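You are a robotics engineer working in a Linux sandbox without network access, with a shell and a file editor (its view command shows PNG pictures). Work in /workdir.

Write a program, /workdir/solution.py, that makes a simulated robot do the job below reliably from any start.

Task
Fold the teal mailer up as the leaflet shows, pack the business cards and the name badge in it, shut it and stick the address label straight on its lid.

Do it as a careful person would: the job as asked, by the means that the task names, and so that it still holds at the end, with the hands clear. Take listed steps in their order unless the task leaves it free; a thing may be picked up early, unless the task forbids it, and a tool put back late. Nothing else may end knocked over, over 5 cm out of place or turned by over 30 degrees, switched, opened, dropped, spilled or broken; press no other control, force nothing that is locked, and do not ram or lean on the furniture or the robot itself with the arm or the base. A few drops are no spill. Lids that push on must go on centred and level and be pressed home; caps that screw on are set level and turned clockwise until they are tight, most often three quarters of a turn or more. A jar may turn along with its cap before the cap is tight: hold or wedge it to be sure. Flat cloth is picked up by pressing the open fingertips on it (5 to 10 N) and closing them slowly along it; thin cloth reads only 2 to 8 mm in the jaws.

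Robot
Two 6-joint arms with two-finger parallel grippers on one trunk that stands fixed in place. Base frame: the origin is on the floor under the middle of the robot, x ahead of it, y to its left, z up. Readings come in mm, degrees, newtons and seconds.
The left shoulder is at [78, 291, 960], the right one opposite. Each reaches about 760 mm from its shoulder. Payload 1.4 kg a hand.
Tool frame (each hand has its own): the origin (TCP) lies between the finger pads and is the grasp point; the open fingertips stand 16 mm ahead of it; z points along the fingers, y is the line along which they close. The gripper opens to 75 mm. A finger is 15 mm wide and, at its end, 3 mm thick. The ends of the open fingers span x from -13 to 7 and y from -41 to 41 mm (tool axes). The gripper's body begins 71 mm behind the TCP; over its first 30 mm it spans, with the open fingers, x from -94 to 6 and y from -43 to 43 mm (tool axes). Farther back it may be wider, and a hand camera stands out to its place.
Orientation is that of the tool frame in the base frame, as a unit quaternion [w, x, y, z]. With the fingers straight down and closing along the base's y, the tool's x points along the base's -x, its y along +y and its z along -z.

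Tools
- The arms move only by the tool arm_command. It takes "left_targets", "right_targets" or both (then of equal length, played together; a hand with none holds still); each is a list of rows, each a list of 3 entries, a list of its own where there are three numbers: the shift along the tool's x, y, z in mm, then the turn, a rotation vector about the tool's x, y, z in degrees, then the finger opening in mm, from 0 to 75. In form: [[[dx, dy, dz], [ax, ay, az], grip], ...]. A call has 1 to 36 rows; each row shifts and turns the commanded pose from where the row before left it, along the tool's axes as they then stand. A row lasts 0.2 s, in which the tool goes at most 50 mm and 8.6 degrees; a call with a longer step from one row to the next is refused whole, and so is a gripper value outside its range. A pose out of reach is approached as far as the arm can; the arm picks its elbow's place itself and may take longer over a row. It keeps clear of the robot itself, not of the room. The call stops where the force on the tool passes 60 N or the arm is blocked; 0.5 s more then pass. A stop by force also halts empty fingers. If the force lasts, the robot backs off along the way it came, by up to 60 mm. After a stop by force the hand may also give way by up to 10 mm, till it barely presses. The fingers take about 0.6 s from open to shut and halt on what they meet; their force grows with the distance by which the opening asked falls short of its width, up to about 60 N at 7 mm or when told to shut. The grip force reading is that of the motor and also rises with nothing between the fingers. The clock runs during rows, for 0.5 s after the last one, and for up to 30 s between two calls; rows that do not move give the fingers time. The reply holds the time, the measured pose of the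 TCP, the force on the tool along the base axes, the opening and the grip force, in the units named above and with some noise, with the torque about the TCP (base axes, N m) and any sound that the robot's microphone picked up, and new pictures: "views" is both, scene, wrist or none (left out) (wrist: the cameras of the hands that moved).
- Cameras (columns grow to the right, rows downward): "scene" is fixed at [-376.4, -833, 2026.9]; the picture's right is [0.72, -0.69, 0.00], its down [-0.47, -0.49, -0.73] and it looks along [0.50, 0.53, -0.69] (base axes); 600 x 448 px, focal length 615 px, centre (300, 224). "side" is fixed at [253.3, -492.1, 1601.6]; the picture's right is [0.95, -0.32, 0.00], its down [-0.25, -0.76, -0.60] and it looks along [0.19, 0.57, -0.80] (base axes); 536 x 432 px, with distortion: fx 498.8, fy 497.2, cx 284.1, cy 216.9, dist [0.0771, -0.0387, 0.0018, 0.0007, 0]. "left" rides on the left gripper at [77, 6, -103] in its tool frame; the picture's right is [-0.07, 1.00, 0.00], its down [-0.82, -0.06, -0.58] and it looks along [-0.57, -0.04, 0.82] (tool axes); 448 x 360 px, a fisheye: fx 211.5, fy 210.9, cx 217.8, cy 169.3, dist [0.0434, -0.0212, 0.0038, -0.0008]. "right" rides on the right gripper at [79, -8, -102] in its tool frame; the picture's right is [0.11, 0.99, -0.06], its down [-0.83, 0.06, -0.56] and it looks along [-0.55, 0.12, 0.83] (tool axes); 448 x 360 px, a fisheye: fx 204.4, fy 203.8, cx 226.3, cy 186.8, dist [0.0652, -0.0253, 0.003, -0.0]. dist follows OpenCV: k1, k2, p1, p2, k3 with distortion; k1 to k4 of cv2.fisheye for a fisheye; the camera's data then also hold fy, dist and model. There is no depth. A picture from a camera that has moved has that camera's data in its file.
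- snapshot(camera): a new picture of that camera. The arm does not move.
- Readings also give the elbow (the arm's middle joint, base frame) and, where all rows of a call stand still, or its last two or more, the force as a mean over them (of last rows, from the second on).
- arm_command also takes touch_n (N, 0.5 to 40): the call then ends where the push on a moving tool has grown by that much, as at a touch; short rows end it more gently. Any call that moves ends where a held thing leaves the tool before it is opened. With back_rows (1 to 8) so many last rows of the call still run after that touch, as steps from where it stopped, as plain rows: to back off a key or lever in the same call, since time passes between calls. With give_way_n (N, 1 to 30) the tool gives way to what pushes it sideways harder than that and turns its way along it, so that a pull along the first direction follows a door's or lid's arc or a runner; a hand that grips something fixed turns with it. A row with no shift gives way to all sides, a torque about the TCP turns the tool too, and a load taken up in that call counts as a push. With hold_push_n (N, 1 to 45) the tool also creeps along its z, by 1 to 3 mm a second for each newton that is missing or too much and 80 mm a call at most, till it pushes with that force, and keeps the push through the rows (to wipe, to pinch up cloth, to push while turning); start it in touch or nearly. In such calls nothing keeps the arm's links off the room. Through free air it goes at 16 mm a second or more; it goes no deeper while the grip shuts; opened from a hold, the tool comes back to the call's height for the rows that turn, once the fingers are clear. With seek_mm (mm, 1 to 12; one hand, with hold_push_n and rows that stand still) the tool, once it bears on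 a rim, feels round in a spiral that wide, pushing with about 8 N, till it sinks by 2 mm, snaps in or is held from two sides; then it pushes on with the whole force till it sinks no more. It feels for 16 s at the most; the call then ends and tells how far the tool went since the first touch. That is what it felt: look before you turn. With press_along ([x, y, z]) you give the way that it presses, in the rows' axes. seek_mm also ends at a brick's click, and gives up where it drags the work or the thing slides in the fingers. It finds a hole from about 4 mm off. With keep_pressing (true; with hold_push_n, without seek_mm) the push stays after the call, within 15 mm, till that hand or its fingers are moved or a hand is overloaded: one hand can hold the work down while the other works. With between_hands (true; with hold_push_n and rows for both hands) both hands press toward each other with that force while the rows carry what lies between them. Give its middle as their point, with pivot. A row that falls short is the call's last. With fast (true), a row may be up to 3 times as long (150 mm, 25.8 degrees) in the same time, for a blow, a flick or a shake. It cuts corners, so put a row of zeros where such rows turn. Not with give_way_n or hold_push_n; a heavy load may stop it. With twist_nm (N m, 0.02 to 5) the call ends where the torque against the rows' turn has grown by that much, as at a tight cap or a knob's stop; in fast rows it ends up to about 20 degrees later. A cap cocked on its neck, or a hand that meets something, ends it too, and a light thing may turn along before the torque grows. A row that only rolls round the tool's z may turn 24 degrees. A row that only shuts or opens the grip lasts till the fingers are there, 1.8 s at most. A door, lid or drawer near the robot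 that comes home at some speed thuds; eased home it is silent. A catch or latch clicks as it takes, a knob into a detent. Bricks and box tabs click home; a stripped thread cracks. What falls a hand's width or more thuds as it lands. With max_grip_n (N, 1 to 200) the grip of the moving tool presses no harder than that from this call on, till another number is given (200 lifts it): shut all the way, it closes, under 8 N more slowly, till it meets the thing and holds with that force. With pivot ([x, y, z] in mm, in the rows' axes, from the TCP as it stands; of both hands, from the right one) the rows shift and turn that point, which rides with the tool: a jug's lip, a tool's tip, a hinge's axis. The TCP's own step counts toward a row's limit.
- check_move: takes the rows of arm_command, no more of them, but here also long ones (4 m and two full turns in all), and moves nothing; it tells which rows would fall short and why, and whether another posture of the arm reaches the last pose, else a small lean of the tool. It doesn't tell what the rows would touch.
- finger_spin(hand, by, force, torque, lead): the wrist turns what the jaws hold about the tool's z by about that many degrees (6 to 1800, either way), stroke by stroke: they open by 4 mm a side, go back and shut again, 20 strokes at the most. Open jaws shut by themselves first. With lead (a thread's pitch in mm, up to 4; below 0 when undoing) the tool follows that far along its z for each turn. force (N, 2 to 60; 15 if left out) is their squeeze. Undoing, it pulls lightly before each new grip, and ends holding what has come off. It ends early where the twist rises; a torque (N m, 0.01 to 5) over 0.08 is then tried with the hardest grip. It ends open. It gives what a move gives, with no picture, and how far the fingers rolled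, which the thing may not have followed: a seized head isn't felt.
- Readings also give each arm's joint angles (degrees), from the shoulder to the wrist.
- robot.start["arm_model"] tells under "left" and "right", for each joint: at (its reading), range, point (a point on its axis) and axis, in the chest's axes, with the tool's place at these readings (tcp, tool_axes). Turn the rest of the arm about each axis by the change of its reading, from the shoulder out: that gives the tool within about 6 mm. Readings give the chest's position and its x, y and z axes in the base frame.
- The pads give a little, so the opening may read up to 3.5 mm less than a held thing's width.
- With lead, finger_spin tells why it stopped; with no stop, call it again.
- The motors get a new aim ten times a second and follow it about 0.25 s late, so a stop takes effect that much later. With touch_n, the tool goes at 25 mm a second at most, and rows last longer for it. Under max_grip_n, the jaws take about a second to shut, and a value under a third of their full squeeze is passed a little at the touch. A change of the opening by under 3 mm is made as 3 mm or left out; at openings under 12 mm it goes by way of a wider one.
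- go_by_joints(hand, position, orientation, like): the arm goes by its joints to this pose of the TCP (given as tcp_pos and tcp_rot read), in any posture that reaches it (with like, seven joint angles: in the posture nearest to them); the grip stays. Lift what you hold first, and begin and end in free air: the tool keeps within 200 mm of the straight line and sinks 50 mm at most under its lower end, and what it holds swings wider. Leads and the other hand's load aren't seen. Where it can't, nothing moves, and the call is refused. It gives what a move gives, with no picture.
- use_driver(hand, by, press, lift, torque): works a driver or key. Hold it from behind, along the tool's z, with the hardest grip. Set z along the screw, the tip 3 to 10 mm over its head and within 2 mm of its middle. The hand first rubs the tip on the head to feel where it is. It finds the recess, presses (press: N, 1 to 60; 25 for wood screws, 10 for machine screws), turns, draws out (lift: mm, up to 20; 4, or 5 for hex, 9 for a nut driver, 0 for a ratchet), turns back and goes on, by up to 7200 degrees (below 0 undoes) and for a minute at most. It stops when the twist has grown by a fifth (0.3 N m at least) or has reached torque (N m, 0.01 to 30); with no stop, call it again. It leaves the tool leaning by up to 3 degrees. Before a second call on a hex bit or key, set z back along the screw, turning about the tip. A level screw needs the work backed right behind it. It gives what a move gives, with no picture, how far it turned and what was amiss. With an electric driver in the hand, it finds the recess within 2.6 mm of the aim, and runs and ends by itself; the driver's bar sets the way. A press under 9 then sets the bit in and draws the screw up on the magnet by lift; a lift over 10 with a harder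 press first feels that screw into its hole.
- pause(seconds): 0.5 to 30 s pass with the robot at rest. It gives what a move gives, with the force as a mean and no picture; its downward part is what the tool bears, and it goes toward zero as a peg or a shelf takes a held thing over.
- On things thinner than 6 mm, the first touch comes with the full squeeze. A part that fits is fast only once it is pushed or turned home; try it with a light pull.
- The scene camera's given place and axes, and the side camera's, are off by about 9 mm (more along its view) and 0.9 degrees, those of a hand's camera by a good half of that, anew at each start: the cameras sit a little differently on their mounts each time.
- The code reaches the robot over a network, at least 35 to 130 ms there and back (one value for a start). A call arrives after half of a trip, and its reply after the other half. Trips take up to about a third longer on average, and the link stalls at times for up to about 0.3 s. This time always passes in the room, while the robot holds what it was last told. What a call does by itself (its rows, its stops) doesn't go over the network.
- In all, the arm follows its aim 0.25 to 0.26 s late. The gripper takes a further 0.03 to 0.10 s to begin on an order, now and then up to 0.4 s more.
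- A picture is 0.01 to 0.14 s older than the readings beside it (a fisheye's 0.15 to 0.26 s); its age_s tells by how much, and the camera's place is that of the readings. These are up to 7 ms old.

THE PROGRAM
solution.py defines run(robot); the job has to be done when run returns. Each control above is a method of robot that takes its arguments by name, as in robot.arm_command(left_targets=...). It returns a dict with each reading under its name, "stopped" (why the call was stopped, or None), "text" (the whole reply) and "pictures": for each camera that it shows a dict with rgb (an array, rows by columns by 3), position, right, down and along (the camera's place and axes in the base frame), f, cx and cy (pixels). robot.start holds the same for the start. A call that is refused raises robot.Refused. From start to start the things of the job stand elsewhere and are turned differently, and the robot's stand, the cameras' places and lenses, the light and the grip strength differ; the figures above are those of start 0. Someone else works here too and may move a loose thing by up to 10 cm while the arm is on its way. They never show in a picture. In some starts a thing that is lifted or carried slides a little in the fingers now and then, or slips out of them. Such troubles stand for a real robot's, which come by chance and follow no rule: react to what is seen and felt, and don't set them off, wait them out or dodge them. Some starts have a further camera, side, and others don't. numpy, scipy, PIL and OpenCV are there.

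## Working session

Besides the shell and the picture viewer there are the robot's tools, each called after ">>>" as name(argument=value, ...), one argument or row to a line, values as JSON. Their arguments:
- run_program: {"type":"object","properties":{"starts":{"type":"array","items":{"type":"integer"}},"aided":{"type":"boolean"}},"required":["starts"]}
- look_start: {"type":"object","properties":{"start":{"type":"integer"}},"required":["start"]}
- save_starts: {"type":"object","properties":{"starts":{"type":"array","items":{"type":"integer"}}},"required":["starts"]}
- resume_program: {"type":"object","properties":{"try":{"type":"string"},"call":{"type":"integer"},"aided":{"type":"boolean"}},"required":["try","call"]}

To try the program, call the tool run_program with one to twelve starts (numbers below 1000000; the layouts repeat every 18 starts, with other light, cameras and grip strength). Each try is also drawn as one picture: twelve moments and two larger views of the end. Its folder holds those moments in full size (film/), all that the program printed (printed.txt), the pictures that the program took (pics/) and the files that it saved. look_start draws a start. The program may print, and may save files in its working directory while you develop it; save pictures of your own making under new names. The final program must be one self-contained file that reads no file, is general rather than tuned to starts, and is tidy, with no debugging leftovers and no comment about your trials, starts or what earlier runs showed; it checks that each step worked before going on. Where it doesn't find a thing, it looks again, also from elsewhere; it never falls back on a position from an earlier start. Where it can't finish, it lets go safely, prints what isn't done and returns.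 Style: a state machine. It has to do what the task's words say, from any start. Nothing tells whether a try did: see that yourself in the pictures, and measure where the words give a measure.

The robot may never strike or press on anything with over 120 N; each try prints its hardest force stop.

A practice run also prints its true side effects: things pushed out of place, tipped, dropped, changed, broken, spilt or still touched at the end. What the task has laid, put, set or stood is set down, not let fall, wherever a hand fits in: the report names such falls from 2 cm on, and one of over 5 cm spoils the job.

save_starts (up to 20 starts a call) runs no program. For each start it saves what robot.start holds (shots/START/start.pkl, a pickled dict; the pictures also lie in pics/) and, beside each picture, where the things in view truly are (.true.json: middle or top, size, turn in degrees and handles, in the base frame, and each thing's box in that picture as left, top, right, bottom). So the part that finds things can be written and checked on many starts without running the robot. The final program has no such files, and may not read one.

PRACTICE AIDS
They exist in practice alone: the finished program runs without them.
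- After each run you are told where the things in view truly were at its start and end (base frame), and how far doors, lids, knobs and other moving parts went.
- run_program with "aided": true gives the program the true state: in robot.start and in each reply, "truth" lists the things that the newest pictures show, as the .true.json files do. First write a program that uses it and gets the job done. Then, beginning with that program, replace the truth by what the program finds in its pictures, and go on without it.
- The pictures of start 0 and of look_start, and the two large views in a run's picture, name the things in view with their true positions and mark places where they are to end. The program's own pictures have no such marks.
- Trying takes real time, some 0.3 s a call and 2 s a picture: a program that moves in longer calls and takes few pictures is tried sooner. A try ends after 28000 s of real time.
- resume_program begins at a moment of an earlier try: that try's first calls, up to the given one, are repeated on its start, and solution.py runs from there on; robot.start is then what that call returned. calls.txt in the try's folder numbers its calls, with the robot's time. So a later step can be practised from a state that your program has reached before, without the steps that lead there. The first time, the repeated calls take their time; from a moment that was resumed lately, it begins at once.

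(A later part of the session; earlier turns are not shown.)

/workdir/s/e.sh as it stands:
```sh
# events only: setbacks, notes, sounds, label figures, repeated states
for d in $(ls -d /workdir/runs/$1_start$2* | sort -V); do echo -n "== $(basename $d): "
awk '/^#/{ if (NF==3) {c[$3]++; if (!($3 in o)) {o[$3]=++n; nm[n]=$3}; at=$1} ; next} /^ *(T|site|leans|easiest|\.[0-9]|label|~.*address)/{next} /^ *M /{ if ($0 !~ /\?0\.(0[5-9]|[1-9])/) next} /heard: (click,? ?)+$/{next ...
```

>>> run_program(
  starts=[199,201,213,215,198,200,203,205,210,212],
)

```text
start 199: the program ran to its end; ended at 1429 s after 600 calls; force stops 0; side effects: none; picture: runs/129_start199/film.png
truly, at the start (base frame, mm): teal mailer middle [407.0, -38.0, 754.0], turned -111.0 degrees; business cards middle [647.0, -264.0, 762.0], turned 76.0 degrees; teal mailer inside top [411.0, -40.0, 755.0], turned -111.0 degrees; name badge middle [434.0, -304.0, 761.0], turned 25.0 degrees; address label middle [601.0, 254.0, 828.0], turned -121.0 degrees; teal mailer front wall middle [329.0, -8.0, 754.0], turned to 0.0 degrees (shut 90.0, open 0.0); teal mailer left front ear middle [374.0, 106.0, 754.0], turned to -0.0 degrees (shut 90.0, open 0.0); teal mailer right front ear middle [286.0, -123.0, 754.0], turned to -0.0 degrees (shut 90.0, open 0.0); teal mailer right wall top middle [349.0, -189.0, 754.0], turned to 0.0 degrees (shut 90.0, open 0.0); teal mailer right outer wall middle [360.0, -159.0, 754.0], turned to 0.0 degrees (shut 90.0, open 0.0); teal mailer right inner wall middle [338.0, -217.0, 754.0], turned to 0.0 degrees (shut 90.0, open 0.0); teal mailer left outer wall middle [454.0, 83.0, 754.0], turned to 0.0 degrees (shut 90.0, open 0.0); teal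 mailer right back ear middle [440.0, -182.0, 754.0], turned to 0.0 degrees (shut 90.0, open 0.0); teal mailer left wall top middle [465.0, 112.0, 754.0], turned to 0.0 degrees (shut 90.0, open 0.0); teal mailer left inner wall middle [476.0, 141.0, 754.0], turned to 0.0 degrees (shut 90.0, open 0.0); teal mailer back wall middle [485.0, -68.0, 754.0], turned to -0.0 degrees (shut 90.0, open 0.0)
truly, at the end (base frame, mm): teal mailer middle [479.0, -85.0, 754.0], turned -96.0 degrees; business cards middle [481.0, -121.0, 764.0], turned -4.0 degrees; teal mailer inside top [483.0, -85.0, 755.0], turned -96.0 degrees; name badge middle [499.0, -48.0, 763.0], turned -5.0 degrees; address label middle [471.0, -104.0, 811.0], turned -96.0 degrees; name slat middle [347.0, -552.0, 770.0], turned -97.0 degrees; name slat middle [384.0, -556.0, 770.0], turned -97.0 degrees; teal mailer right wall top middle [470.0, -183.0, 811.0], turned to 95.6 degrees (shut 90.0, open 0.0); name slat middle [422.0, -561.0, 770.0], turned -97.0 degrees; teal mailer right front ear middle [439.0, -180.0, 781.0], turned to 89.5 degrees (shut 90.0, open 0.0); slat holder middle [441.0, -563.0, 760.0], turned -97.0 degrees; teal mailer right outer wall middle [469.0, -186.0, 783.0], turned to 89.6 degrees (shut 90.0, open 0.0); name slat middle [460.0, -566.0, 770.0], turned -97.0 degrees; teal mailer right inner wall middle [470.0, -180.0, 783.0], turned to 83.7 degrees (shut 90.0, open 0.0); teal mailer right lid wing middle [470.0, -172.0, 788.0], turned to 103.0 degrees (shut 90.0, open 0.0); teal mailer right back ear middle [500.0, -186.0, 781.0], turned to 89.5 degrees (shut 90.0, open 0.0)
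truly, parts that move: teal mailer front wall turns from 90 (shut) to 0 (open) degrees: 0 at the start, 0 to 146.5 on the way, 89.4 at the end; teal mailer left front ear turns from 90 (shut) to 0 (open) degrees: -0 at the start, -20.6 to 161.2 on the way, 89.5 at the end; teal mailer right front ear turns from 90 (shut) to 0 (open) degrees: -0 at the start, -20.6 to 148.1 on the way, 89.5 at the end; teal mailer right wall top turns from 90 (shut) to 0 (open) degrees: 0 at the start, 0 to 102.7 on the way, 95.6 at the end; teal mailer right outer wall turns from 90 (shut) to 0 (open) degrees: 0 at the start, 0 to 90.5 on the way, 89.6 at the end; teal mailer right inner wall turns from 90 (shut) to 0 (open) degrees: 0 at the start, 0 to 109.4 on the way, 83.7 at the end; teal mailer left outer wall turns from 90 (shut) to 0 (open) degrees: 0 at the start, 0 to 90.5 on the way, 89.6 at the end; teal mailer right back ear turns from 90 (shut) to 0 (open) degrees: 0 at the start, -27.4 to 157.3 on the way, 89.5 at the end

start 201: the program ran to its end; ended at 1478 s after 596 calls; force stops 0; side effects: none; picture: runs/129_start201/film.png
truly, at the start (base frame, mm): teal mailer middle [485.0, 89.0, 753.0], turned -2.0 degrees; business cards middle [444.0, -182.0, 761.0], turned 105.0 degrees; teal mailer inside top [485.0, 93.0, 754.0], turned -2.0 degrees; name badge middle [704.0, -82.0, 760.0], turned 123.0 degrees; address label middle [441.0, 427.0, 828.0], turned -68.0 degrees; teal mailer left back ear middle [365.0, 176.0, 753.0], turned to 0.0 degrees (shut 90.0, open 0.0); teal mailer left lid wing middle [377.0, 261.0, 753.0], turned to 0.0 degrees (shut 90.0, open 0.0); teal mailer left outer wall middle [355.0, 93.0, 753.0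], turned to -0.0 degrees (shut 90.0, open 0.0); teal mailer left wall top middle [324.0, 95.0, 753.0], turned to 0.0 degrees (shut 90.0, open 0.0); teal mailer left inner wall middle [293.0, 96.0, 753.0], turned to 0.0 degrees (shut 90.0, open 0.0); teal mailer back wall middle [488.0, 173.0, 753.0], turned to -0.0 degrees (shut 90.0, open 0.0); name slat middle [458.0, -429.0, 770.0], turned -78.0 degrees; teal mailer lid middle [491.0, 256.0, 753.0], turned to -0.0 degrees (shut 90.0, open 0.0); teal mailer left front ear middle [360.0, 11.0, 753.0], turned to -0.0 degrees (shut 90.0, open 0.0); name slat middle [497.0, -421.0, 770.0], turned -78.0 degrees; teal mailer tuck flap middle [493.0, 336.0, 753.0], turned to -0.0 degrees (shut 90.0, open 0.0)
truly, at the end (base frame, mm): teal mailer middle [483.0, -31.0, 753.0], turned -82.0 degrees; business cards middle [495.0, -66.0, 763.0], turned -171.0 degrees; teal mailer inside top [486.0, -31.0, 754.0], turned -82.0 degrees; name badge middle [496.0, 10.0, 762.0], turned -172.0 degrees; address label middle [484.0, -49.0, 811.0], turned -83.0 degrees; name slat middle [458.0, -429.0, 770.0], turned -78.0 degrees; label feeder middle [482.0, 444.0, 790.0], turned -68.0 degrees; name slat middle [497.0, -421.0, 770.0], turned -78.0 degrees; name slat middle [536.0, -413.0, 770.0], turned -78.0 degrees; slat holder middle [556.0, -409.0, 760.0], turned -78.0 degrees; name slat middle [576.0, -405.0, 770.0], turned -78.0 degrees; teal mailer right wall top middle [496.0, -129.0, 811.0], turned to 95.6 degrees (shut 90.0, open 0.0); teal mailer right front ear middle [465.0, -133.0, 781.0], turned to 89.5 degrees (shut 90.0, open 0.0); teal mailer right outer wall middle [496.0, -131.0, 783.0], turned to 89.6 degrees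 (shut 90.0, open 0.0); teal mailer right inner wall middle [495.0, -126.0, 783.0], turned to 83.7 degrees (shut 90.0, open 0.0); teal mailer right lid wing middle [494.0, -118.0, 788.0], turned to 102.6 degrees (shut 90.0, open 0.0)
truly, parts that move: teal mailer left back ear turns from 90 (shut) to 0 (open) degrees: 0 at the start, -22.8 to 160.5 on the way, 89.5 at the end; teal mailer left lid wing turns from 90 (shut) to 0 (open) degrees: 0 at the start, 0 to 172 on the way, 102.9 at the end; teal mailer left outer wall turns from 90 (shut) to 0 (open) degrees: -0 at the start, -0 to 90.5 on the way, 89.6 at the end; teal mailer left wall top turns from 90 (shut) to 0 (open) degrees: 0 at the start, -0.2 to 102.8 on the way, 95.3 at the end; teal mailer left inner wall turns from 90 (shut) to 0 (open) degrees: 0 at the start, 0 to 103.8 on the way, 84.4 at the end; teal mailer back wall turns from 90 (shut) to 0 (open) degrees: -0 at the start, -0 to 150.3 on the way, 90.8 at the end; teal mailer lid turns from 90 (shut) to 0 (open) degrees: -0 at the start, -15.4 to 91.5 on the way, 91.4 at the end; teal mailer left front ear turns from 90 (shut) to 0 (open) degrees: -0 at the start, -22.1 to 147.5 on the way, 89.5 at the end

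start 213: the program ran to its end; ended at 1514 s after 603 calls; force stops 0; side effects: none; picture: runs/129_start213/film.png
truly, at the start (base frame, mm): teal mailer middle [376.0, -91.0, 743.0], turned -120.0 degrees; business cards middle [537.0, -317.0, 752.0], turned 100.0 degrees; teal mailer inside top [379.0, -93.0, 744.0], turned -120.0 degrees; name badge middle [382.0, -400.0, 750.0], turned 74.0 degrees; address label middle [638.0, 219.0, 818.0], turned -99.0 degrees; teal mailer front wall middle [304.0, -49.0, 743.0], turned to -0.0 degrees (shut 90.0, open 0.0); teal mailer left front ear middle [367.0, 56.0, 743.0], turned to -0.0 degrees (shut 90.0, open 0.0); teal mailer right outer wall middle [310.0, -204.0, 743.0], turned to 0.0 degrees (shut 90.0, open 0.0); teal mailer right wall top middle [295.0, -231.0, 743.0], turned to -0.0 degrees (shut 90.0, open 0.0); teal mailer right inner wall middle [279.0, -257.0, 743.0], turned to -0.0 degrees (shut 90.0, open 0.0); teal mailer right back ear middle [385.0, -239.0, 743.0], turned to 0.0 degrees (shut 90.0, open 0.0); teal mailer right front ear middle [243.0, -156.0, 743.0], turned to 0.0 degrees (shut 90.0, open 0.0); teal mailer left outer wall middle [441.0, 21.0, 743.0], turned to -0.0 degrees (shut 90.0, open 0.0); teal mailer left wall top middle [457.0, 48.0, 743.0], turned to -0.0 degrees (shut 90.0, open 0.0); teal mailer right lid wing middle [464.0, -275.0, 743.0], turned to 0.0 degrees (shut 90.0, open 0.0); teal mailer back wall middle [448.0, -134.0, 743.0], turned to -0.0 degrees (shut 90.0, open 0.0)
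truly, at the end (base frame, mm): teal mailer middle [462.0, -80.0, 743.0], turned -98.0 degrees; business cards middle [457.0, -113.0, 753.0], turned 172.0 degrees; teal mailer inside top [466.0, -80.0, 744.0], turned -98.0 degrees; name badge middle [459.0, -42.0, 752.0], turned 179.0 degrees; address label middle [458.0, -96.0, 800.0], turned -96.0 degrees; teal mailer right wall top middle [449.0, -178.0, 801.0], turned to 94.2 degrees (shut 90.0, open 0.0); name slat middle [276.0, -596.0, 758.0], turned -100.0 degrees; teal mailer right front ear middle [418.0, -173.0, 771.0], turned to 89.5 degrees (shut 90.0, open 0.0); name slat middle [312.0, -602.0, 758.0], turned -100.0 degrees; teal mailer right outer wall middle [449.0, -180.0, 772.0], turned to 89.6 degrees (shut 90.0, open 0.0); name slat middle [347.0, -609.0, 758.0], turned -100.0 degrees; teal mailer right inner wall middle [450.0, -175.0, 772.0], turned to 85.6 degrees (shut 90.0, open 0.0); teal mailer right lid wing middle [450.0, -167.0, 778.0], turned to 102.1 degrees (shut 90.0, open 0.0); name slat middle [383.0, -615.0, 758.0], turned -100.0 degrees; slat holder middle [365.0, -612.0, 749.0], turned -100.0 degrees; teal mailer right back ear middle [479.0, -182.0, 770.0], turned to 89.5 degrees (shut 90.0, open 0.0)
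truly, parts that move: teal mailer front wall turns from 90 (shut) to 0 (open) degrees: -0 at the start, -0.1 to 147.4 on the way, 89.6 at the end; teal mailer left front ear turns from 90 (shut) to 0 (open) degrees: -0 at the start, -23.4 to 158.4 on the way, 89.5 at the end; teal mailer right outer wall turns from 90 (shut) to 0 (open) degrees: 0 at the start, 0 to 90.5 on the way, 89.6 at the end; teal mailer right wall top turns from 90 (shut) to 0 (open) degrees: -0 at the start, -0 to 102.7 on the way, 94.2 at the end; teal mailer right inner wall turns from 90 (shut) to 0 (open) degrees: -0 at the start, -0.1 to 105.9 on the way, 85.6 at the end; teal mailer right back ear turns from 90 (shut) to 0 (open) degrees: 0 at the start, -7.1 to 154 on the way, 89.5 at the end; teal mailer right front ear turns from 90 (shut) to 0 (open) degrees: 0 at the start, -23.4 to 159.8 on the way, 89.5 at the end; teal mailer left outer wall turns from 90 (shut) to 0 (open) degrees: -0 at the start, -0 to 90.5 on the way, 89.6 at the end

start 215: the program ran to its end; ended at 1403 s after 582 calls; force stops 0; side effects: none; picture: runs/129_start215/film.png
truly, at the start (base frame, mm): teal mailer middle [468.0, -238.0, 748.0], turned -114.0 degrees; business cards middle [374.0, -532.0, 756.0], turned 155.0 degrees; teal mailer inside top [471.0, -239.0, 749.0], turned -114.0 degrees; name badge middle [618.0, -515.0, 755.0], turned 102.0 degrees; address label middle [693.0, 32.0, 822.0], turned -90.0 degrees; teal mailer right inner wall middle [389.0, -413.0, 748.0], turned to 0.0 degrees (shut 90.0, open 0.0); teal mailer right front ear middle [342.0, -316.0, 748.0], turned to -0.0 degrees (shut 90.0, open 0.0); teal mailer right wall top middle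 [402.0, -385.0, 748.0], turned to 0.0 degrees (shut 90.0, open 0.0); teal mailer right outer wall middle [415.0, -356.0, 748.0], turned to 0.0 degrees (shut 90.0, open 0.0); teal mailer right back ear middle [493.0, -383.0, 748.0], turned to 0.0 degrees (shut 90.0, open 0.0); teal mailer left front ear middle [443.0, -92.0, 748.0], turned to -0.0 degrees (shut 90.0, open 0.0); teal mailer front wall middle [391.0, -203.0, 748.0], turned to 0.0 degrees (shut 90.0, open 0.0); teal mailer back wall middle [545.0, -272.0, 748.0], turned to -0.0 degrees (shut 90.0, open 0.0); teal mailer right lid wing middle [575.0, -411.0, 748.0], turned to 0.0 degrees (shut 90.0, open 0.0); teal mailer left outer wall middle [521.0, -119.0, 748.0], turned to 0.0 degrees (shut 90.0, open 0.0); teal mailer left wall top middle [534.0, -90.0, 748.0], turned to 0.0 degrees (shut 90.0, open 0.0)
truly, at the end (base frame, mm): teal mailer middle [460.0, -142.0, 748.0], turned -78.0 degrees; business cards middle [469.0, -174.0, 758.0], turned -167.0 degrees; teal mailer inside top [463.0, -142.0, 749.0], turned -78.0 degrees; name badge middle [465.0, -100.0, 757.0], turned -167.0 degrees; address label middle [460.0, -163.0, 805.0], turned -79.0 degrees; teal mailer right wall top middle [480.0, -239.0, 806.0], turned to 95.7 degrees (shut 90.0, open 0.0); teal mailer right front ear middle [450.0, -245.0, 775.0], turned to 89.5 degrees (shut 90.0, open 0.0); teal mailer right lid wing middle [478.0, -228.0, 783.0], turned to 102.5 degrees (shut 90.0, open 0.0); teal mailer right outer wall middle [481.0, -241.0, 777.0], turned to 89.6 degrees (shut 90.0, open 0.0); teal mailer right inner wall middle [480.0, -236.0, 777.0], turned to 83.6 degrees (shut 90.0, open 0.0); teal mailer front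 wall middle [405.0, -154.0, 776.0], turned to 89.4 degrees (shut 90.0, open 0.0); teal mailer tuck flap middle [408.0, -154.0, 776.0], turned to 88.2 degrees (shut 90.0, open 0.0); teal mailer right back ear middle [510.0, -232.0, 775.0], turned to 89.5 degrees (shut 90.0, open 0.0); teal mailer lid middle [460.0, -142.0, 804.0], turned to 91.3 degrees (shut 90.0, open 0.0); teal mailer back wall middle [513.0, -131.0, 777.0], turned to 90.9 degrees (shut 90.0, open 0.0); name slat middle [343.0, -701.0, 764.0], turned -105.0 degrees
truly, parts that move: teal mailer right inner wall turns from 90 (shut) to 0 (open) degrees: 0 at the start, -0.1 to 103.8 on the way, 83.6 at the end; teal mailer right front ear turns from 90 (shut) to 0 (open) degrees: -0 at the start, -18.4 to 148.4 on the way, 89.5 at the end; teal mailer right wall top turns from 90 (shut) to 0 (open) degrees: 0 at the start, 0 to 103 on the way, 95.7 at the end; teal mailer right outer wall turns from 90 (shut) to 0 (open) degrees: 0 at the start, 0 to 90.5 on the way, 89.6 at the end; teal mailer right back ear turns from 90 (shut) to 0 (open) degrees: 0 at the start, -27.6 to 157.2 on the way, 89.5 at the end; teal mailer left front ear turns from 90 (shut) to 0 (open) degrees: -0 at the start, -18.4 to 144.7 on the way, 89.5 at the end; teal mailer front wall turns from 90 (shut) to 0 (open) degrees: 0 at the start, 0 to 145.7 on the way, 89.4 at the end; teal mailer back wall turns from 90 (shut) to 0 (open) degrees: -0 at the start, -0 to 151.9 on the way, 90.9 at the end

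start 198: the program ran to its end; ended at 1938 s after 793 calls; force stops 0; side effects: none; picture: runs/129_start198/film.png
truly, at the start (base frame, mm): teal mailer middle [529.0, 61.0, 751.0], turned 86.0 degrees; business cards middle [401.0, -236.0, 759.0], turned -143.0 degrees; teal mailer inside top [525.0, 62.0, 752.0], turned 86.0 degrees; name badge middle [709.0, -113.0, 758.0], turned -91.0 degrees; address label middle [389.0, 375.0, 825.0], turned -94.0 degrees; teal mailer right lid wing middle [368.0, 186.0, 751.0], turned to 0.0 degrees (shut 90.0, open 0.0); teal mailer right back ear middle [454.0, 189.0, 751.0], turned to 0.0 degrees (shut 90.0, open 0.0); teal mailer lid middle [363.0, 72.0, 751.0], turned to -0.0 degrees (shut 90.0, open 0.0); name slat middle [422.0, -433.0, 767.0], turned -90.0 degrees; teal mailer tuck flap middle [283.0, 76.0, 751.0], turned to -0.0 degrees (shut 90.0, open 0.0); teal mailer back wall middle [445.0, 67.0, 751.0], turned to -0.0 degrees (shut 90.0, open 0.0); label feeder middle [433.0, 372.0, 787.0], turned -94.0 degrees; name slat middle [459.0, -432.0, 767.0], turned -90.0 degrees; teal mailer right outer wall middle [537.0, 191.0, 751.0], turned to -0.0 degrees (shut 90.0, open 0.0); teal mailer right wall top middle [539.0, 222.0, 751.0], turned to 0.0 degrees (shut 90.0, open 0.0); teal mailer right inner wall middle [541.0, 253.0, 751.0], turned to 0.0 degrees (shut 90.0, open 0.0)
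truly, at the end (base frame, mm): teal mailer middle [405.0, -181.0, 751.0], turned -92.0 degrees; business cards middle [532.0, -209.0, 759.0], turned -175.0 degrees; teal mailer inside top [409.0, -181.0, 752.0], turned -92.0 degrees; name badge middle [397.0, -619.0, 758.0], turned -43.0 degrees; address label middle [389.0, 375.0, 825.0], turned -94.0 degrees; teal mailer right lid wing middle [455.0, -297.0, 864.0], turned to 0.6 degrees (shut 90.0, open 0.0); teal mailer tuck flap middle [458.0, -183.0, 943.0], turned to 1.2 degrees (shut 90.0, open 0.0); teal mailer right wall top middle [401.0, -279.0, 809.0], turned to 95.8 degrees (shut 90.0, open 0.0); label feeder middle [433.0, 372.0, 787.0], turned -94.0 degrees; teal mailer right front ear middle [370.0, -278.0, 779.0], turned to 89.5 degrees (shut 90.0, open 0.0); teal mailer right outer wall middle [401.0, -282.0, 780.0], turned to 89.6 degrees (shut 90.0, open 0.0); teal mailer right inner wall middle [401.0, -277.0, 780.0], turned to 83.4 degrees (shut 90.0, open 0.0); name slat middle [422.0, -433.0, 767.0], turned -90.0 degrees; teal mailer right back ear middle [432.0, -281.0, 779.0], turned to 89.5 degrees (shut 90.0, open 0.0); teal mailer lid middle [460.0, -183.0, 863.0], turned to 2.0 degrees (shut 90.0, open 0.0); name slat middle [459.0, -432.0, 767.0], turned -90.0 degrees
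truly, parts that move: teal mailer right lid wing turns from 90 (shut) to 0 (open) degrees: 0 at the start, -1.3 to 3.6 on the way, 0.6 at the end; teal mailer right back ear turns from 90 (shut) to 0 (open) degrees: 0 at the start, -25 to 152.7 on the way, 89.5 at the end; teal mailer lid turns from 90 (shut) to 0 (open) degrees: -0 at the start, -0 to 15.5 on the way, 2 at the end; teal mailer tuck flap turns from 90 (shut) to 0 (open) degrees: -0 at the start, -0 to 1.4 on the way, 1.2 at the end; teal mailer back wall turns from 90 (shut) to 0 (open) degrees: -0 at the start, -0.1 to 150.9 on the way, 89.2 at the end; teal mailer right outer wall turns from 90 (shut) to 0 (open) degrees: -0 at the start, -0 to 90.5 on the way, 89.6 at the end; teal mailer right wall top turns from 90 (shut) to 0 (open) degrees: 0 at the start, -0.1 to 103.4 on the way, 95.8 at the end; teal mailer right inner wall turns from 90 (shut) to 0 (open) degrees: 0 at the start, 0 to 106.9 on the way, 83.4 at the end

start 200: the program ran to its end; ended at 1591 s after 685 calls; force stops 0; side effects: post badge broken; picture: runs/129_start200/film.png
truly, at the start (base frame, mm): teal mailer middle [524.0, 171.0, 745.0], turned 109.0 degrees; business cards middle [495.0, -233.0, 752.0], turned -18.0 degrees; teal mailer inside top [521.0, 170.0, 746.0], turned 109.0 degrees; name badge middle [444.0, -78.0, 752.0], turned 55.0 degrees; address label middle [407.0, 435.0, 819.0], turned -75.0 degrees; teal mailer right lid wing middle [328.0, 223.0, 745.0], turned to 0.0 degrees (shut 90.0, open 0.0); teal mailer lid middle [367.0, 116.0, 745.0], turned to -0.0 degrees (shut 90.0, open 0.0); teal mailer right back ear middle [406.0, 260.0, 745.0], turned to 0.0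 degrees (shut 90.0, open 0.0); name slat middle [430.0, -392.0, 761.0], turned -83.0 degrees; teal mailer tuck flap middle [292.0, 90.0, 745.0], turned to -0.0 degrees (shut 90.0, open 0.0); teal mailer back wall middle [445.0, 144.0, 745.0], turned to -0.0 degrees (shut 90.0, open 0.0); name slat middle [468.0, -387.0, 761.0], turned -83.0 degrees; teal mailer right outer wall middle [481.0, 294.0, 745.0], turned to -0.0 degrees (shut 90.0, open 0.0); teal mailer right wall top middle [471.0, 324.0, 745.0], turned to 0.0 degrees (shut 90.0, open 0.0); teal mailer left lid wing middle [403.0, 8.0, 745.0], turned to 0.0 degrees (shut 90.0, open 0.0); teal mailer right inner wall middle [461.0, 353.0, 745.0], turned to 0.0 degrees (shut 90.0, open 0.0)
truly, at the end (base frame, mm): teal mailer middle [448.0, -40.0, 745.0], turned -86.0 degrees; business cards middle [454.0, -74.0, 754.0], turned 4.0 degrees; teal mailer inside top [452.0, -40.0, 746.0], turned -86.0 degrees; name badge middle [463.0, 2.0, 754.0], turned 5.0 degrees; address label middle [448.0, -56.0, 802.0], turned -85.0 degrees; name slat middle [430.0, -392.0, 761.0], turned -83.0 degrees; label feeder middle [450.0, 446.0, 781.0], turned -75.0 degrees; name slat middle [468.0, -387.0, 761.0], turned -83.0 degrees; name slat middle [505.0, -383.0, 761.0], turned -83.0 degrees; slat holder middle [524.0, -380.0, 751.0], turned -83.0 degrees; name slat middle [543.0, -378.0, 761.0], turned -83.0 degrees; teal mailer right wall top middle [454.0, -138.0, 803.0], turned to 91.8 degrees (shut 90.0, open 0.0); teal mailer right front ear middle [423.0, -140.0, 772.0], turned to 89.5 degrees (shut 90.0, open 0.0); teal mailer right outer wall middle [454.0, -141.0, 774.0], turned to 89.6 degrees (shut 90.0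, open 0.0); teal mailer right inner wall middle [454.0, -136.0, 774.0], turned to 87.9 degrees (shut 90.0, open 0.0); teal mailer right lid wing middle [453.0, -127.0, 779.0], turned to 103.0 degrees (shut 90.0, open 0.0)
truly, parts that move: teal mailer right lid wing turns from 90 (shut) to 0 (open) degrees: 0 at the start, -0.5 to 172 on the way, 103 at the end; teal mailer lid turns from 90 (shut) to 0 (open) degrees: -0 at the start, -16.4 to 91.5 on the way, 91.5 at the end; teal mailer right back ear turns from 90 (shut) to 0 (open) degrees: 0 at the start, -24.3 to 148.9 on the way, 89.5 at the end; teal mailer tuck flap turns from 90 (shut) to 0 (open) degrees: -0 at the start, -0.1 to 113.9 on the way, 88 at the end; teal mailer back wall turns from 90 (shut) to 0 (open) degrees: -0 at the start, -0.1 to 150.4 on the way, 90.7 at the end; teal mailer right outer wall turns from 90 (shut) to 0 (open) degrees: -0 at the start, -0 to 90.5 on the way, 89.6 at the end; teal mailer right wall top turns from 90 (shut) to 0 (open) degrees: 0 at the start, 0 to 103.3 on the way, 91.8 at the end; teal mailer left lid wing turns from 90 (shut) to 0 (open) degrees: 0 at the start, 0 to 172 on the way, 102.5 at the end

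start 203: the program ran to its end; ended at 1482 s after 620 calls; force stops 0; side effects: none; picture: runs/129_start203/film.png
truly, at the start (base frame, mm): teal mailer middle [428.0, 38.0, 754.0], turned -95.0 degrees; business cards middle [471.0, -292.0, 762.0], turned 172.0 degrees; teal mailer inside top [432.0, 38.0, 755.0], turned -95.0 degrees; name badge middle [328.0, -326.0, 761.0], turned 157.0 degrees; address label middle [622.0, 307.0, 828.0], turned -91.0 degrees; teal mailer right front ear middle [334.0, -76.0, 754.0], turned to -0.0 degrees (shut 90.0, open 0.0); teal mailer front wall middle [345.0, 46.0, 754.0], turned to 0.0 degrees (shut 90.0, open 0.0); teal mailer left front ear middle [358.0, 168.0, 754.0], turned to -0.0 degrees (shut 90.0, open 0.0); teal mailer right inner wall middle [410.0, -153.0, 754.0], turned to 0.0 degrees (shut 90.0, open 0.0); teal mailer right wall top middle [413.0, -122.0, 754.0], turned to 0.0 degrees (shut 90.0, open 0.0); teal mailer right outer wall middle [416.0, -91.0, 754.0], turned to 0.0 degrees (shut 90.0, open 0.0); teal mailer left outer wall middle [440.0, 168.0, 754.0], turned to 0.0 degrees (shut 90.0, open 0.0); teal mailer left wall top middle [443.0, 199.0, 754.0], turned to 0.0 degrees (shut 90.0, open 0.0); teal mailer left inner wall middle [446.0, 229.0, 754.0], turned to 0.0 degrees (shut 90.0, open 0.0); teal mailer right back ear middle [498.0, -92.0, 754.0], turned to 0.0 degrees (shut 90.0, open 0.0); teal mailer left back ear middle [522.0, 152.0, 754.0], turned to 0.0 degrees (shut 90.0, open 0.0)
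truly, at the end (base frame, mm): teal mailer middle [473.0, -48.0, 754.0], turned -92.0 degrees; business cards middle [474.0, -83.0, 764.0], turned 178.0 degrees; teal mailer inside top [477.0, -48.0, 755.0], turned -92.0 degrees; name badge middle [488.0, -9.0, 763.0], turned 178.0 degrees; address label middle [471.0, -66.0, 811.0], turned -91.0 degrees; name slat middle [328.0, -491.0, 770.0], turned -100.0 degrees; name slat middle [365.0, -497.0, 770.0], turned -100.0 degrees; name slat middle [403.0, -504.0, 770.0], turned -100.0 degrees; name slat middle [440.0, -510.0, 770.0], turned -100.0 degrees; slat holder middle [421.0, -507.0, 760.0], turned -100.0 degrees; name slat middle [477.0, -517.0, 770.0], turned -100.0 degrees; teal mailer right wall top middle [469.0, -147.0, 812.0], turned to 95.6 degrees (shut 90.0, open 0.0); name slat middle [515.0, -523.0, 770.0], turned -100.0 degrees; teal mailer right front ear middle [438.0, -145.0, 782.0], turned to 89.5 degrees (shut 90.0, open 0.0); teal mailer right outer wall middle [469.0, -149.0, 783.0], turned to 89.6 degrees (shut 90.0, open 0.0); teal mailer right inner wall middle [470.0, -144.0, 783.0], turned to 83.7 degrees (shut 90.0, open 0.0)
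truly, parts that move: teal mailer right front ear turns from 90 (shut) to 0 (open) degrees: -0 at the start, -19.7 to 153.2 on the way, 89.5 at the end; teal mailer front wall turns from 90 (shut) to 0 (open) degrees: 0 at the start, 0 to 146.2 on the way, 89.3 at the end; teal mailer left front ear turns from 90 (shut) to 0 (open) degrees: -0 at the start, -19.7 to 157.6 on the way, 89.5 at the end; teal mailer right inner wall turns from 90 (shut) to 0 (open) degrees: 0 at the start, 0 to 109 on the way, 83.7 at the end; teal mailer right wall top turns from 90 (shut) to 0 (open) degrees: 0 at the start, 0 to 97 on the way, 95.6 at the end; teal mailer right outer wall turns from 90 (shut) to 0 (open) degrees: 0 at the start, 0 to 90.5 on the way, 89.6 at the end; teal mailer left outer wall turns from 90 (shut) to 0 (open) degrees: 0 at the start, 0 to 90.5 on the way, 89.6 at the end; teal mailer left wall top turns from 90 (shut) to 0 (open) degrees: 0 at the start, -0.2 to 102.7 on the way, 96.4 at the end

start 205: the program ran to its end; ended at 1520 s after 644 calls; force stops 0; side effects: none; picture: runs/129_start205/film.png
truly, at the start (base frame, mm): teal mailer middle [468.0, 7.0, 760.0], turned -81.0 degrees; business cards middle [363.0, -247.0, 768.0], turned -74.0 degrees; teal mailer inside top [472.0, 7.0, 761.0], turned -81.0 degrees; name badge middle [630.0, -266.0, 768.0], turned -122.0 degrees; address label middle [525.0, 267.0, 835.0], turned -57.0 degrees; teal mailer left front ear middle [368.0, 116.0, 760.0], turned to -0.0 degrees (shut 90.0, open 0.0); teal mailer right front ear middle [405.0, -127.0, 760.0], turned to -0.0 degrees (shut 90.0, open 0.0); teal mailer left outer wall middle [448.0, 135.0, 760.0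], turned to 0.0 degrees (shut 90.0, open 0.0); teal mailer left wall top middle [444.0, 166.0, 760.0], turned to 0.0 degrees (shut 90.0, open 0.0); teal mailer front wall middle [385.0, -6.0, 760.0], turned to 0.0 degrees (shut 90.0, open 0.0); teal mailer left inner wall middle [439.0, 197.0, 760.0], turned to 0.0 degrees (shut 90.0, open 0.0); teal mailer right inner wall middle [497.0, -183.0, 760.0], turned to 0.0 degrees (shut 90.0, open 0.0); teal mailer right wall top middle [492.0, -153.0, 760.0], turned to 0.0 degrees (shut 90.0, open 0.0); teal mailer right outer wall middle [487.0, -122.0, 760.0], turned to 0.0 degrees (shut 90.0, open 0.0); teal mailer left back ear middle [531.0, 140.0, 760.0], turned to 0.0 degrees (shut 90.0, open 0.0); teal mailer right back ear middle [568.0, -102.0, 760.0], turned to 0.0 degrees (shut 90.0, open 0.0)
truly, at the end (base frame, mm): teal mailer middle [465.0, 67.0, 760.0], turned -87.0 degrees; business cards middle [470.0, 31.0, 770.0], turned -177.0 degrees; teal mailer inside top [469.0, 67.0, 761.0], turned -87.0 degrees; name badge middle [476.0, 105.0, 770.0], turned -177.0 degrees; address label middle [465.0, 48.0, 817.0], turned -85.0 degrees; name slat middle [428.0, -494.0, 776.0], turned -87.0 degrees; name slat middle [465.0, -492.0, 776.0], turned -87.0 degrees; name slat middle [502.0, -489.0, 776.0], turned -87.0 degrees; teal mailer left wall top middle [460.0, 165.0, 818.0], turned to 87.9 degrees (shut 90.0, open 0.0); teal mailer left front ear middle [429.0, 164.0, 788.0], turned to 89.5 degrees (shut 90.0, open 0.0); slat holder middle [520.0, -488.0, 766.0], turned -87.0 degrees; teal mailer left outer wall middle [460.0, 168.0, 789.0], turned to 89.5 degrees (shut 90.0, open 0.0); teal mailer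 left inner wall middle [460.0, 162.0, 790.0], turned to 91.5 degrees (shut 90.0, open 0.0); name slat middle [539.0, -487.0, 776.0], turned -87.0 degrees; teal mailer left lid wing middle [461.0, 154.0, 795.0], turned to 103.0 degrees (shut 90.0, open 0.0); label feeder middle [562.0, 291.0, 797.0], turned -57.0 degrees
truly, parts that move: teal mailer left front ear turns from 90 (shut) to 0 (open) degrees: -0 at the start, -19.8 to 146.7 on the way, 89.5 at the end; teal mailer right front ear turns from 90 (shut) to 0 (open) degrees: -0 at the start, -19.8 to 155.8 on the way, 89.5 at the end; teal mailer left outer wall turns from 90 (shut) to 0 (open) degrees: 0 at the start, 0 to 90.5 on the way, 89.5 at the end; teal mailer left wall top turns from 90 (shut) to 0 (open) degrees: 0 at the start, -0.2 to 102.6 on the way, 87.9 at the end; teal mailer front wall turns from 90 (shut) to 0 (open) degrees: 0 at the start, 0 to 146.2 on the way, 89.4 at the end; teal mailer left inner wall turns from 90 (shut) to 0 (open) degrees: 0 at the start, 0 to 105.1 on the way, 91.5 at the end; teal mailer right inner wall turns from 90 (shut) to 0 (open) degrees: 0 at the start, 0 to 106.5 on the way, 92.2 at the end; teal mailer right wall top turns from 90 (shut) to 0 (open) degrees: 0 at the start, 0 to 102.7 on the way, 87.5 at the end

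start 210: the program ran to its end; ended at 1362 s after 597 calls; force stops 0; side effects: none; picture: runs/129_start210/film.png
truly, at the start (base frame, mm): teal mailer middle [423.0, -19.0, 758.0], turned -85.0 degrees; business cards middle [555.0, -256.0, 767.0], turned -146.0 degrees; teal mailer inside top [427.0, -19.0, 759.0], turned -85.0 degrees; name badge middle [410.0, -282.0, 765.0], turned 55.0 degrees; address label middle [616.0, 239.0, 833.0], turned -124.0 degrees; name slat middle [331.0, -508.0, 774.0], turned -96.0 degrees; teal mailer left front ear middle [331.0, 96.0, 758.0], turned to -0.0 degrees (shut 90.0, open 0.0); name slat middle [369.0, -512.0, 774.0], turned -96.0 degrees; teal mailer front wall middle [340.0, -26.0, 758.0], turned to 0.0 degrees (shut 90.0, open 0.0); name slat middle [407.0, -516.0, 774.0], turned -96.0 degrees; teal mailer left outer wall middle [412.0, 111.0, 758.0], turned to 0.0 degrees (shut 90.0, open 0.0); teal mailer left wall top middle [409.0, 142.0, 758.0], turned to 0.0 degrees (shut 90.0, open 0.0); teal mailer left inner wall middle [407.0, 172.0, 758.0], turned to 0.0 degrees (shut 90.0, open 0.0); slat holder middle [426.0, -518.0, 764.0], turned -96.0 degrees; name slat middle [445.0, -520.0, 774.0], turned -96.0 degrees; name slat middle [483.0, -525.0, 774.0], turned -96.0 degrees
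truly, at the end (base frame, mm): teal mailer middle [477.0, -108.0, 758.0], turned -96.0 degrees; business cards middle [474.0, -140.0, 768.0], turned 174.0 degrees; teal mailer inside top [481.0, -108.0, 759.0], turned -96.0 degrees; name badge middle [500.0, -68.0, 767.0], turned -6.0 degrees; address label middle [470.0, -129.0, 815.0], turned -96.0 degrees; name slat middle [331.0, -508.0, 774.0], turned -96.0 degrees; name slat middle [369.0, -512.0, 774.0], turned -96.0 degrees; name slat middle [407.0, -516.0, 774.0], turned -96.0 degrees; teal mailer right wall top middle [466.0, -206.0, 816.0], turned to 95.7 degrees (shut 90.0, open 0.0); slat holder middle [426.0, -518.0, 764.0], turned -96.0 degrees; name slat middle [445.0, -520.0, 774.0], turned -96.0 degrees; teal mailer right front ear middle [435.0, -202.0, 786.0], turned to 89.5 degrees (shut 90.0, open 0.0); teal mailer right outer wall middle [466.0, -208.0, 787.0], turned to 89.6 degrees (shut 90.0, open 0.0); teal mailer right inner wall middle [466.0, -203.0, 787.0], turned to 83.6 degrees (shut 90.0, open 0.0); teal mailer right lid wing middle [467.0, -195.0, 793.0], turned to 103.0 degrees (shut 90.0, open 0.0); name slat middle [483.0, -525.0, 774.0], turned -96.0 degrees
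truly, parts that move: teal mailer left front ear turns from 90 (shut) to 0 (open) degrees: -0 at the start, -22.6 to 154.5 on the way, 89.5 at the end; teal mailer front wall turns from 90 (shut) to 0 (open) degrees: 0 at the start, 0 to 147.2 on the way, 89.5 at the end; teal mailer left outer wall turns from 90 (shut) to 0 (open) degrees: 0 at the start, 0 to 90.5 on the way, 89.6 at the end; teal mailer left wall top turns from 90 (shut) to 0 (open) degrees: 0 at the start, -0.2 to 102.4 on the way, 96.3 at the end; teal mailer left inner wall turns from 90 (shut) to 0 (open) degrees: 0 at the start, 0 to 105.8 on the way, 83.3 at the end; teal mailer left back ear turns from 90 (shut) to 0 (open) degrees: 0 at the start, -26.6 to 158.2 on the way, 89.5 at the end; teal mailer right inner wall turns from 90 (shut) to 0 (open) degrees: 0 at the start, 0 to 103.8 on the way, 83.6 at the end; teal mailer right front ear turns from 90 (shut) to 0 (open) degrees: -0 at the start, -9.9 to 152.2 on the way, 89.5 at the end

start 212: the program ran to its end; ended at 1520 s after 643 calls; force stops 0; side effects: none; picture: runs/129_start212/film.png
truly, at the start (base frame, mm): teal mailer middle [430.0, 113.0, 756.0], turned -64.0 degrees; business cards middle [660.0, -127.0, 764.0], turned -126.0 degrees; teal mailer inside top [433.0, 115.0, 757.0], turned -64.0 degrees; name badge middle [467.0, -203.0, 764.0], turned 119.0 degrees; address label middle [569.0, 459.0, 831.0], turned -102.0 degrees; teal mailer left wall top middle [359.0, 258.0, 756.0], turned to 0.0 degrees (shut 90.0, open 0.0); teal mailer left front ear middle [302.0, 188.0, 756.0], turned to -0.0 degrees (shut 90.0, open 0.0); teal mailer left outer wall middle [373.0, 230.0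, 756.0], turned to 0.0 degrees (shut 90.0, open 0.0); teal mailer left inner wall middle [346.0, 286.0, 756.0], turned to 0.0 degrees (shut 90.0, open 0.0); teal mailer left back ear middle [450.0, 259.0, 756.0], turned to 0.0 degrees (shut 90.0, open 0.0); teal mailer right front ear middle [409.0, -33.0, 756.0], turned to -0.0 degrees (shut 90.0, open 0.0); teal mailer front wall middle [354.0, 77.0, 756.0], turned to 0.0 degrees (shut 90.0, open 0.0); teal mailer back wall middle [505.0, 150.0, 756.0], turned to -0.0 degrees (shut 90.0, open 0.0); teal mailer left lid wing middle [532.0, 289.0, 756.0], turned to 0.0 degrees (shut 90.0, open 0.0); teal mailer right outer wall middle [486.0, -4.0, 756.0], turned to 0.0 degrees (shut 90.0, open 0.0); teal mailer right wall top middle [500.0, -32.0, 756.0], turned to 0.0 degrees (shut 90.0, open 0.0)
truly, at the end (base frame, mm): teal mailer middle [453.0, 84.0, 756.0], turned -82.0 degrees; business cards middle [469.0, 47.0, 766.0], turned -172.0 degrees; name badge middle [446.0, 116.0, 766.0], turned -166.0 degrees; address label middle [459.0, 61.0, 814.0], turned -85.0 degrees; teal mailer left wall top middle [439.0, 182.0, 814.0], turned to 96.5 degrees (shut 90.0, open 0.0); teal mailer left front ear middle [408.0, 177.0, 784.0], turned to 89.5 degrees (shut 90.0, open 0.0); teal mailer left outer wall middle [439.0, 184.0, 786.0], turned to 89.6 degrees (shut 90.0, open 0.0); teal mailer left inner wall middle [439.0, 179.0, 785.0], turned to 83.3 degrees (shut 90.0, open 0.0); teal mailer left lid wing middle [440.0, 171.0, 791.0], turned to 102.1 degrees (shut 90.0, open 0.0); name slat middle [533.0, -349.0, 774.0], turned -76.0 degrees; teal mailer left back ear middle [469.0, 186.0, 784.0], turned to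 89.5 degrees (shut 90.0, open 0.0); name slat middle [572.0, -339.0, 774.0], turned -76.0 degrees; teal mailer lid middle [454.0, 84.0, 812.0], turned to 91.4 degrees (shut 90.0, open 0.0); label feeder middle [613.0, 450.0, 793.0], turned -102.0 degrees; teal mailer front wall middle [399.0, 76.0, 785.0], turned to 89.4 degrees (shut 90.0, open 0.0); teal mailer tuck flap middle [401.0, 76.0, 784.0], turned to 88.1 degrees (shut 90.0, open 0.0)
truly, parts that move: teal mailer left wall top turns from 90 (shut) to 0 (open) degrees: 0 at the start, -0.2 to 102.7 on the way, 96.5 at the end; teal mailer left front ear turns from 90 (shut) to 0 (open) degrees: -0 at the start, -12.3 to 156.1 on the way, 89.5 at the end; teal mailer left outer wall turns from 90 (shut) to 0 (open) degrees: 0 at the start, 0 to 90.5 on the way, 89.6 at the end; teal mailer left inner wall turns from 90 (shut) to 0 (open) degrees: 0 at the start, 0 to 105.3 on the way, 83.3 at the end; teal mailer left back ear turns from 90 (shut) to 0 (open) degrees: 0 at the start, -10.9 to 158.6 on the way, 89.5 at the end; teal mailer right front ear turns from 90 (shut) to 0 (open) degrees: -0 at the start, -12.3 to 151 on the way, 89.5 at the end; teal mailer front wall turns from 90 (shut) to 0 (open) degrees: 0 at the start, 0 to 143.8 on the way, 89.4 at the end; teal mailer back wall turns from 90 (shut) to 0 (open) degrees: -0 at the start, -0 to 147.1 on the way, 90.8 at the end
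```

```bash
cd /workdir/s && sh e.sh 129 '' 1300; tail -qn1 ../runs/129_*/out.txt
```

```text
== 129_start198: #144 lay_out_blank: the business cards moved|grasp 50.1 52.8 6.1|aside business cards [ 500.  -275.   768.8] 10.4 44.5|rake 38.4 [ 708.6 -114.1  766.8] -0.8 -107.0|rake 13.2 [ 604.4 -117.1  766.8] 37.3 -107.0|grasp 33.4 36.2 5.8|aside name badge [ 395.  -620.   766.8] 8.8 51.8|grasp 50.3 52.8 11.2|aside business cards [ 590.  -290.   768.8] 19.4 37.3|grasp 50.2 52.8 11.1|aside business cards [ 500.  -290.   768.8] 27.7 28.4|grasp 50.4 52.8 5.9|aside business cards [ 545.  -275.   768.8] 9.3 50.9|#517 fold_sides: the left hand does not hold what it should|rake 8.6 [ 544.9 -275.6  768.6] -77.4 -57.0|rake 8.5 [ 535.8 -227.8  768.5] 84.8 -57.0|rake 7.9 [ 537.8 -269.9  768.4] -85.3 -57.0|#572 pack: there is no place to look from|#613 pack: there is no place to look from|#618 pack: there is no place to look from|#627 pack: there is no place to look from|#632 pack: there is no place to look from|#644 pack: there is no place to look from|#649 pack: no business cards to be seen|#668 pack: there is no place to look from|#673 pack: there is no place to look from|#686 pack: there is no place to look from|#695 pack: there is no place to look from|#704 pack: there is no clear way|#719 pack: there is no place to look from|#724 pack: there is no clear way|#729 pack: there is no place to look fro
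== 129_start199: rake 2.2 [ 642.9 -263.   770.4] -13.9 -107.0|grasp 54.2 56.8 5.8|aside business cards [ 515.  -395.   770.4] 3.6 51.5|#378 pack: the business cards moved|grasp 54.0 56.8 11.1|grasp 34.2 36.6 6.2|held 1 0.92 [ 1.8 -0.6  2.2] [ 0.3 -1.3 -1.8]|askew -0.8 [17.1 -6.2 60.4]| sur1 out3 fro2 bac3 ear3 sid4 pac6 win3 fla2 shu2 lid1 lab2 lab1 lab1 ins1
== 129_start200: grasp 53.2 56.6 6.0|aside business cards [ 410. -575.  763.] 42.5 20.1|grasp 31.5 32.2 4.7|aside name badge [ 365. -275.  761.] 55.0 16.9|!#200 stop row 2 (right hand): the held thing left the tool|grasp 31.2 31.1 0.0|grasp 31.0 31.1 0.8|aside name badge [ 365. -290.  761.] 68.8 11.1|grasp 53.5 56.2 10.9|!#433 right hand out of reach, approached as far as the arm can: row 12 (row 12: the arm would meet the robot's body|#418 pack: a pose was out of reach|aside business cards [ 545. -200.  763.] 12.2 54.0|grasp 53.3 56.6 6.1|#467 pack: no name badge to be seen|grasp 30.9 31.4 0.1|!#503 heard: crack|grasp 30.7 29.6 6.0|held 1 0.94 [-0.6 -3.4  1.7] [ 0.1 -0.5 -3.6]|askew 1.5 [15.  -1.9 60.1]| sur1 out4 fro2 bac3 ear4 sid4 pac7 win3 fla2 shu2 lid1 lab2 lab1 lab1 ins1
== 129_start201: grasp 49.9 53.0 10.8|aside business cards [ 590.  -230.   771.1] 13.5 49.5|!#155 stop row 16 (right hand): the held thing left the tool|#144 lay_out_blank: the business cards slipped|rake 38.5 [702.3 -82.3 768.9] 32.6 -107.0|rake 3.2 [ 614.7 -135.9  768.8] 13.0 -107.0|grasp 31.0 33.5 5.6|aside name badge [ 470.  -620.   769.1] 11.3 50.8|grasp 49.8 53.0 10.0|grasp 31.2 33.5 5.8|held 1 0.92 [ 2.  -0.6  1.6] [ 0.8 -1.2 -0. ]|askew 0.2 [18.2 -1.1 60.1]| sur1 out4 fro2 bac3 ear3 sid4 pac5 win3 fla2 shu2 lid1 lab2 lab1 lab1 ins1
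== 129_start203: grasp 53.1 55.8 14.8|aside business cards [ 485.  -335.   771.6] 4.3 56.2|grasp 53.0 56.0 5.8|grasp 33.6 56.2 2.0|grasp 33.4 56.2 2.2|grasp 32.8 52.8 3.0|grasp 32.0 52.8 3.0|#374 pack: the right hand finds nothing to hold|grasp 33.6 47.2 3.0|grasp 33.4 35.8 3.6|aside name badge [ 485.  -335.   769.6] 4.3 58.7|grasp 33.4 35.8 4.5|held 1 0.91 [0.6 4.9 2. ] [ 2.4 -0.6  2.2]|askew 1.5 [15.5 -1.1 60.4]| sur1 out3 fro2 bac3 ear3 sid3 pac7 win3 fla2 shu2 lid1 lab2 lab1 lab1 ins1
== 129_start205: grasp 55.2 58.6 6.1|aside business cards [ 485.  -320.   777.9] 5.0 53.5|grasp 35.2 37.8 5.3|aside name badge [ 635.  -320.   775.9] 10.6 59.5|grasp 55.4 58.6 6.3|grasp 35.1 37.8 5.7|held 1 0.91 [0.7 3.1 2.2] [ 2.3 -1.9  1.6]|askew 3.0 [16.4 -0.9 60.6]| sur1 out4 fro2 bac3 ear4 sid6 pac5 win3 fla2 shu2 lid1 lab2 lab1 lab1 ins1
== 129_start210: grasp 32.3 35.0 5.1|aside name badge [ 455.  -350.   772.4] 5.3 51.4|grasp 55.7 58.1 11.2|aside business cards [ 590.  -365.   774.4] 7.2 53.7|grasp 55.8 58.1 10.3|grasp 32.6 35.0 4.8|held 1 0.92 [-1.4 -0.3  2.5] [ 1.8 -2.1 -2.9]|askew 1.0 [19.2 -4.4 60.6]| sur1 out4 fro2 bac3 ear3 sid3 pac5 win3 fla2 shu2 lid1 lab2 lab1 lab1 ins1
== 129_start212: grasp 49.3 52.1 9.7|aside business cards [500.  -95.  774.2] 51.1 20.8|grasp 49.0 52.1 9.8|aside business cards [ 575.  -155.   774.2] 15.6 55.3|#412 pack: the business cards moved|grasp 49.2 52.1 9.4|grasp 35.0 37.6 4.9|held 1 0.89 [-1.6  3.7 -0.2] [2.6 3.5 2.9]|askew -2.5 [21.8  3.8 60.6]| sur1 out3 fro2 bac3 ear4 sid4 pac6 win3 fla2 shu2 lid1 lab2 lab1 lab1 ins1
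== 129_start213: grasp 51.8 54.5 5.5|aside business cards [ 500.  -440.   761.3] 1.3 62.9|grasp 51.2 54.3 10.3|grasp 33.4 36.1 6.2|!#451 right hand out of reach, approached as far as the arm can: row 16 (row 16: the arm would meet the other arm; s|#450 fold_wings: a pose was out of reach|!#458 right hand out of reach, approached as far as the arm can: row 11 (row 11: the arm would meet the other arm; s|#451 fold_wings: a pose was out of reach|held 1 0.94 [-0.6 -3.9  1.7] [ 2.3 -0.6 -2.4]|askew 2.2 [15.6 -1.9 60.1]| sur1 out4 fro2 bac3 ear3 sid4 pac5 win5 fla2 shu2 lid1 lab2 lab1 lab1 ins1
== 129_start215: grasp 35.3 37.6 4.8|aside name badge [ 515.  -530.   763.3] 6.8 54.0|grasp 56.0 59.0 10.5|grasp 35.4 37.4 5.0|held 1 0.92 [-4.8  4.1 -0.6] [ 1.  -1.7 -2.9]|askew -1.3 [19.4 -3.4 60.3]| sur1 out3 fro2 bac3 ear3 sid4 pac5 win3 fla2 shu2 lid1 lab1 lab1 lab1 ins1
#793 t1938 real 2073 cpu 179 MB 290
#600 t1429 real 1731 cpu 74 MB 293
#685 t1591 real 1932 cpu 90 MB 293
#596 t1478 real 1780 cpu 87 MB 294
#620 t1482 real 1754 cpu 71 MB 291
#644 t1520 real 1875 cpu 78 MB 293
#597 t1362 real 1690 cpu 74 MB 292
#643 t1520 real 1843 cpu 80 MB 292
#603 t1514 real 1813 cpu 107 MB 295
#582 t1402 real 1736 cpu 62 MB 291
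```

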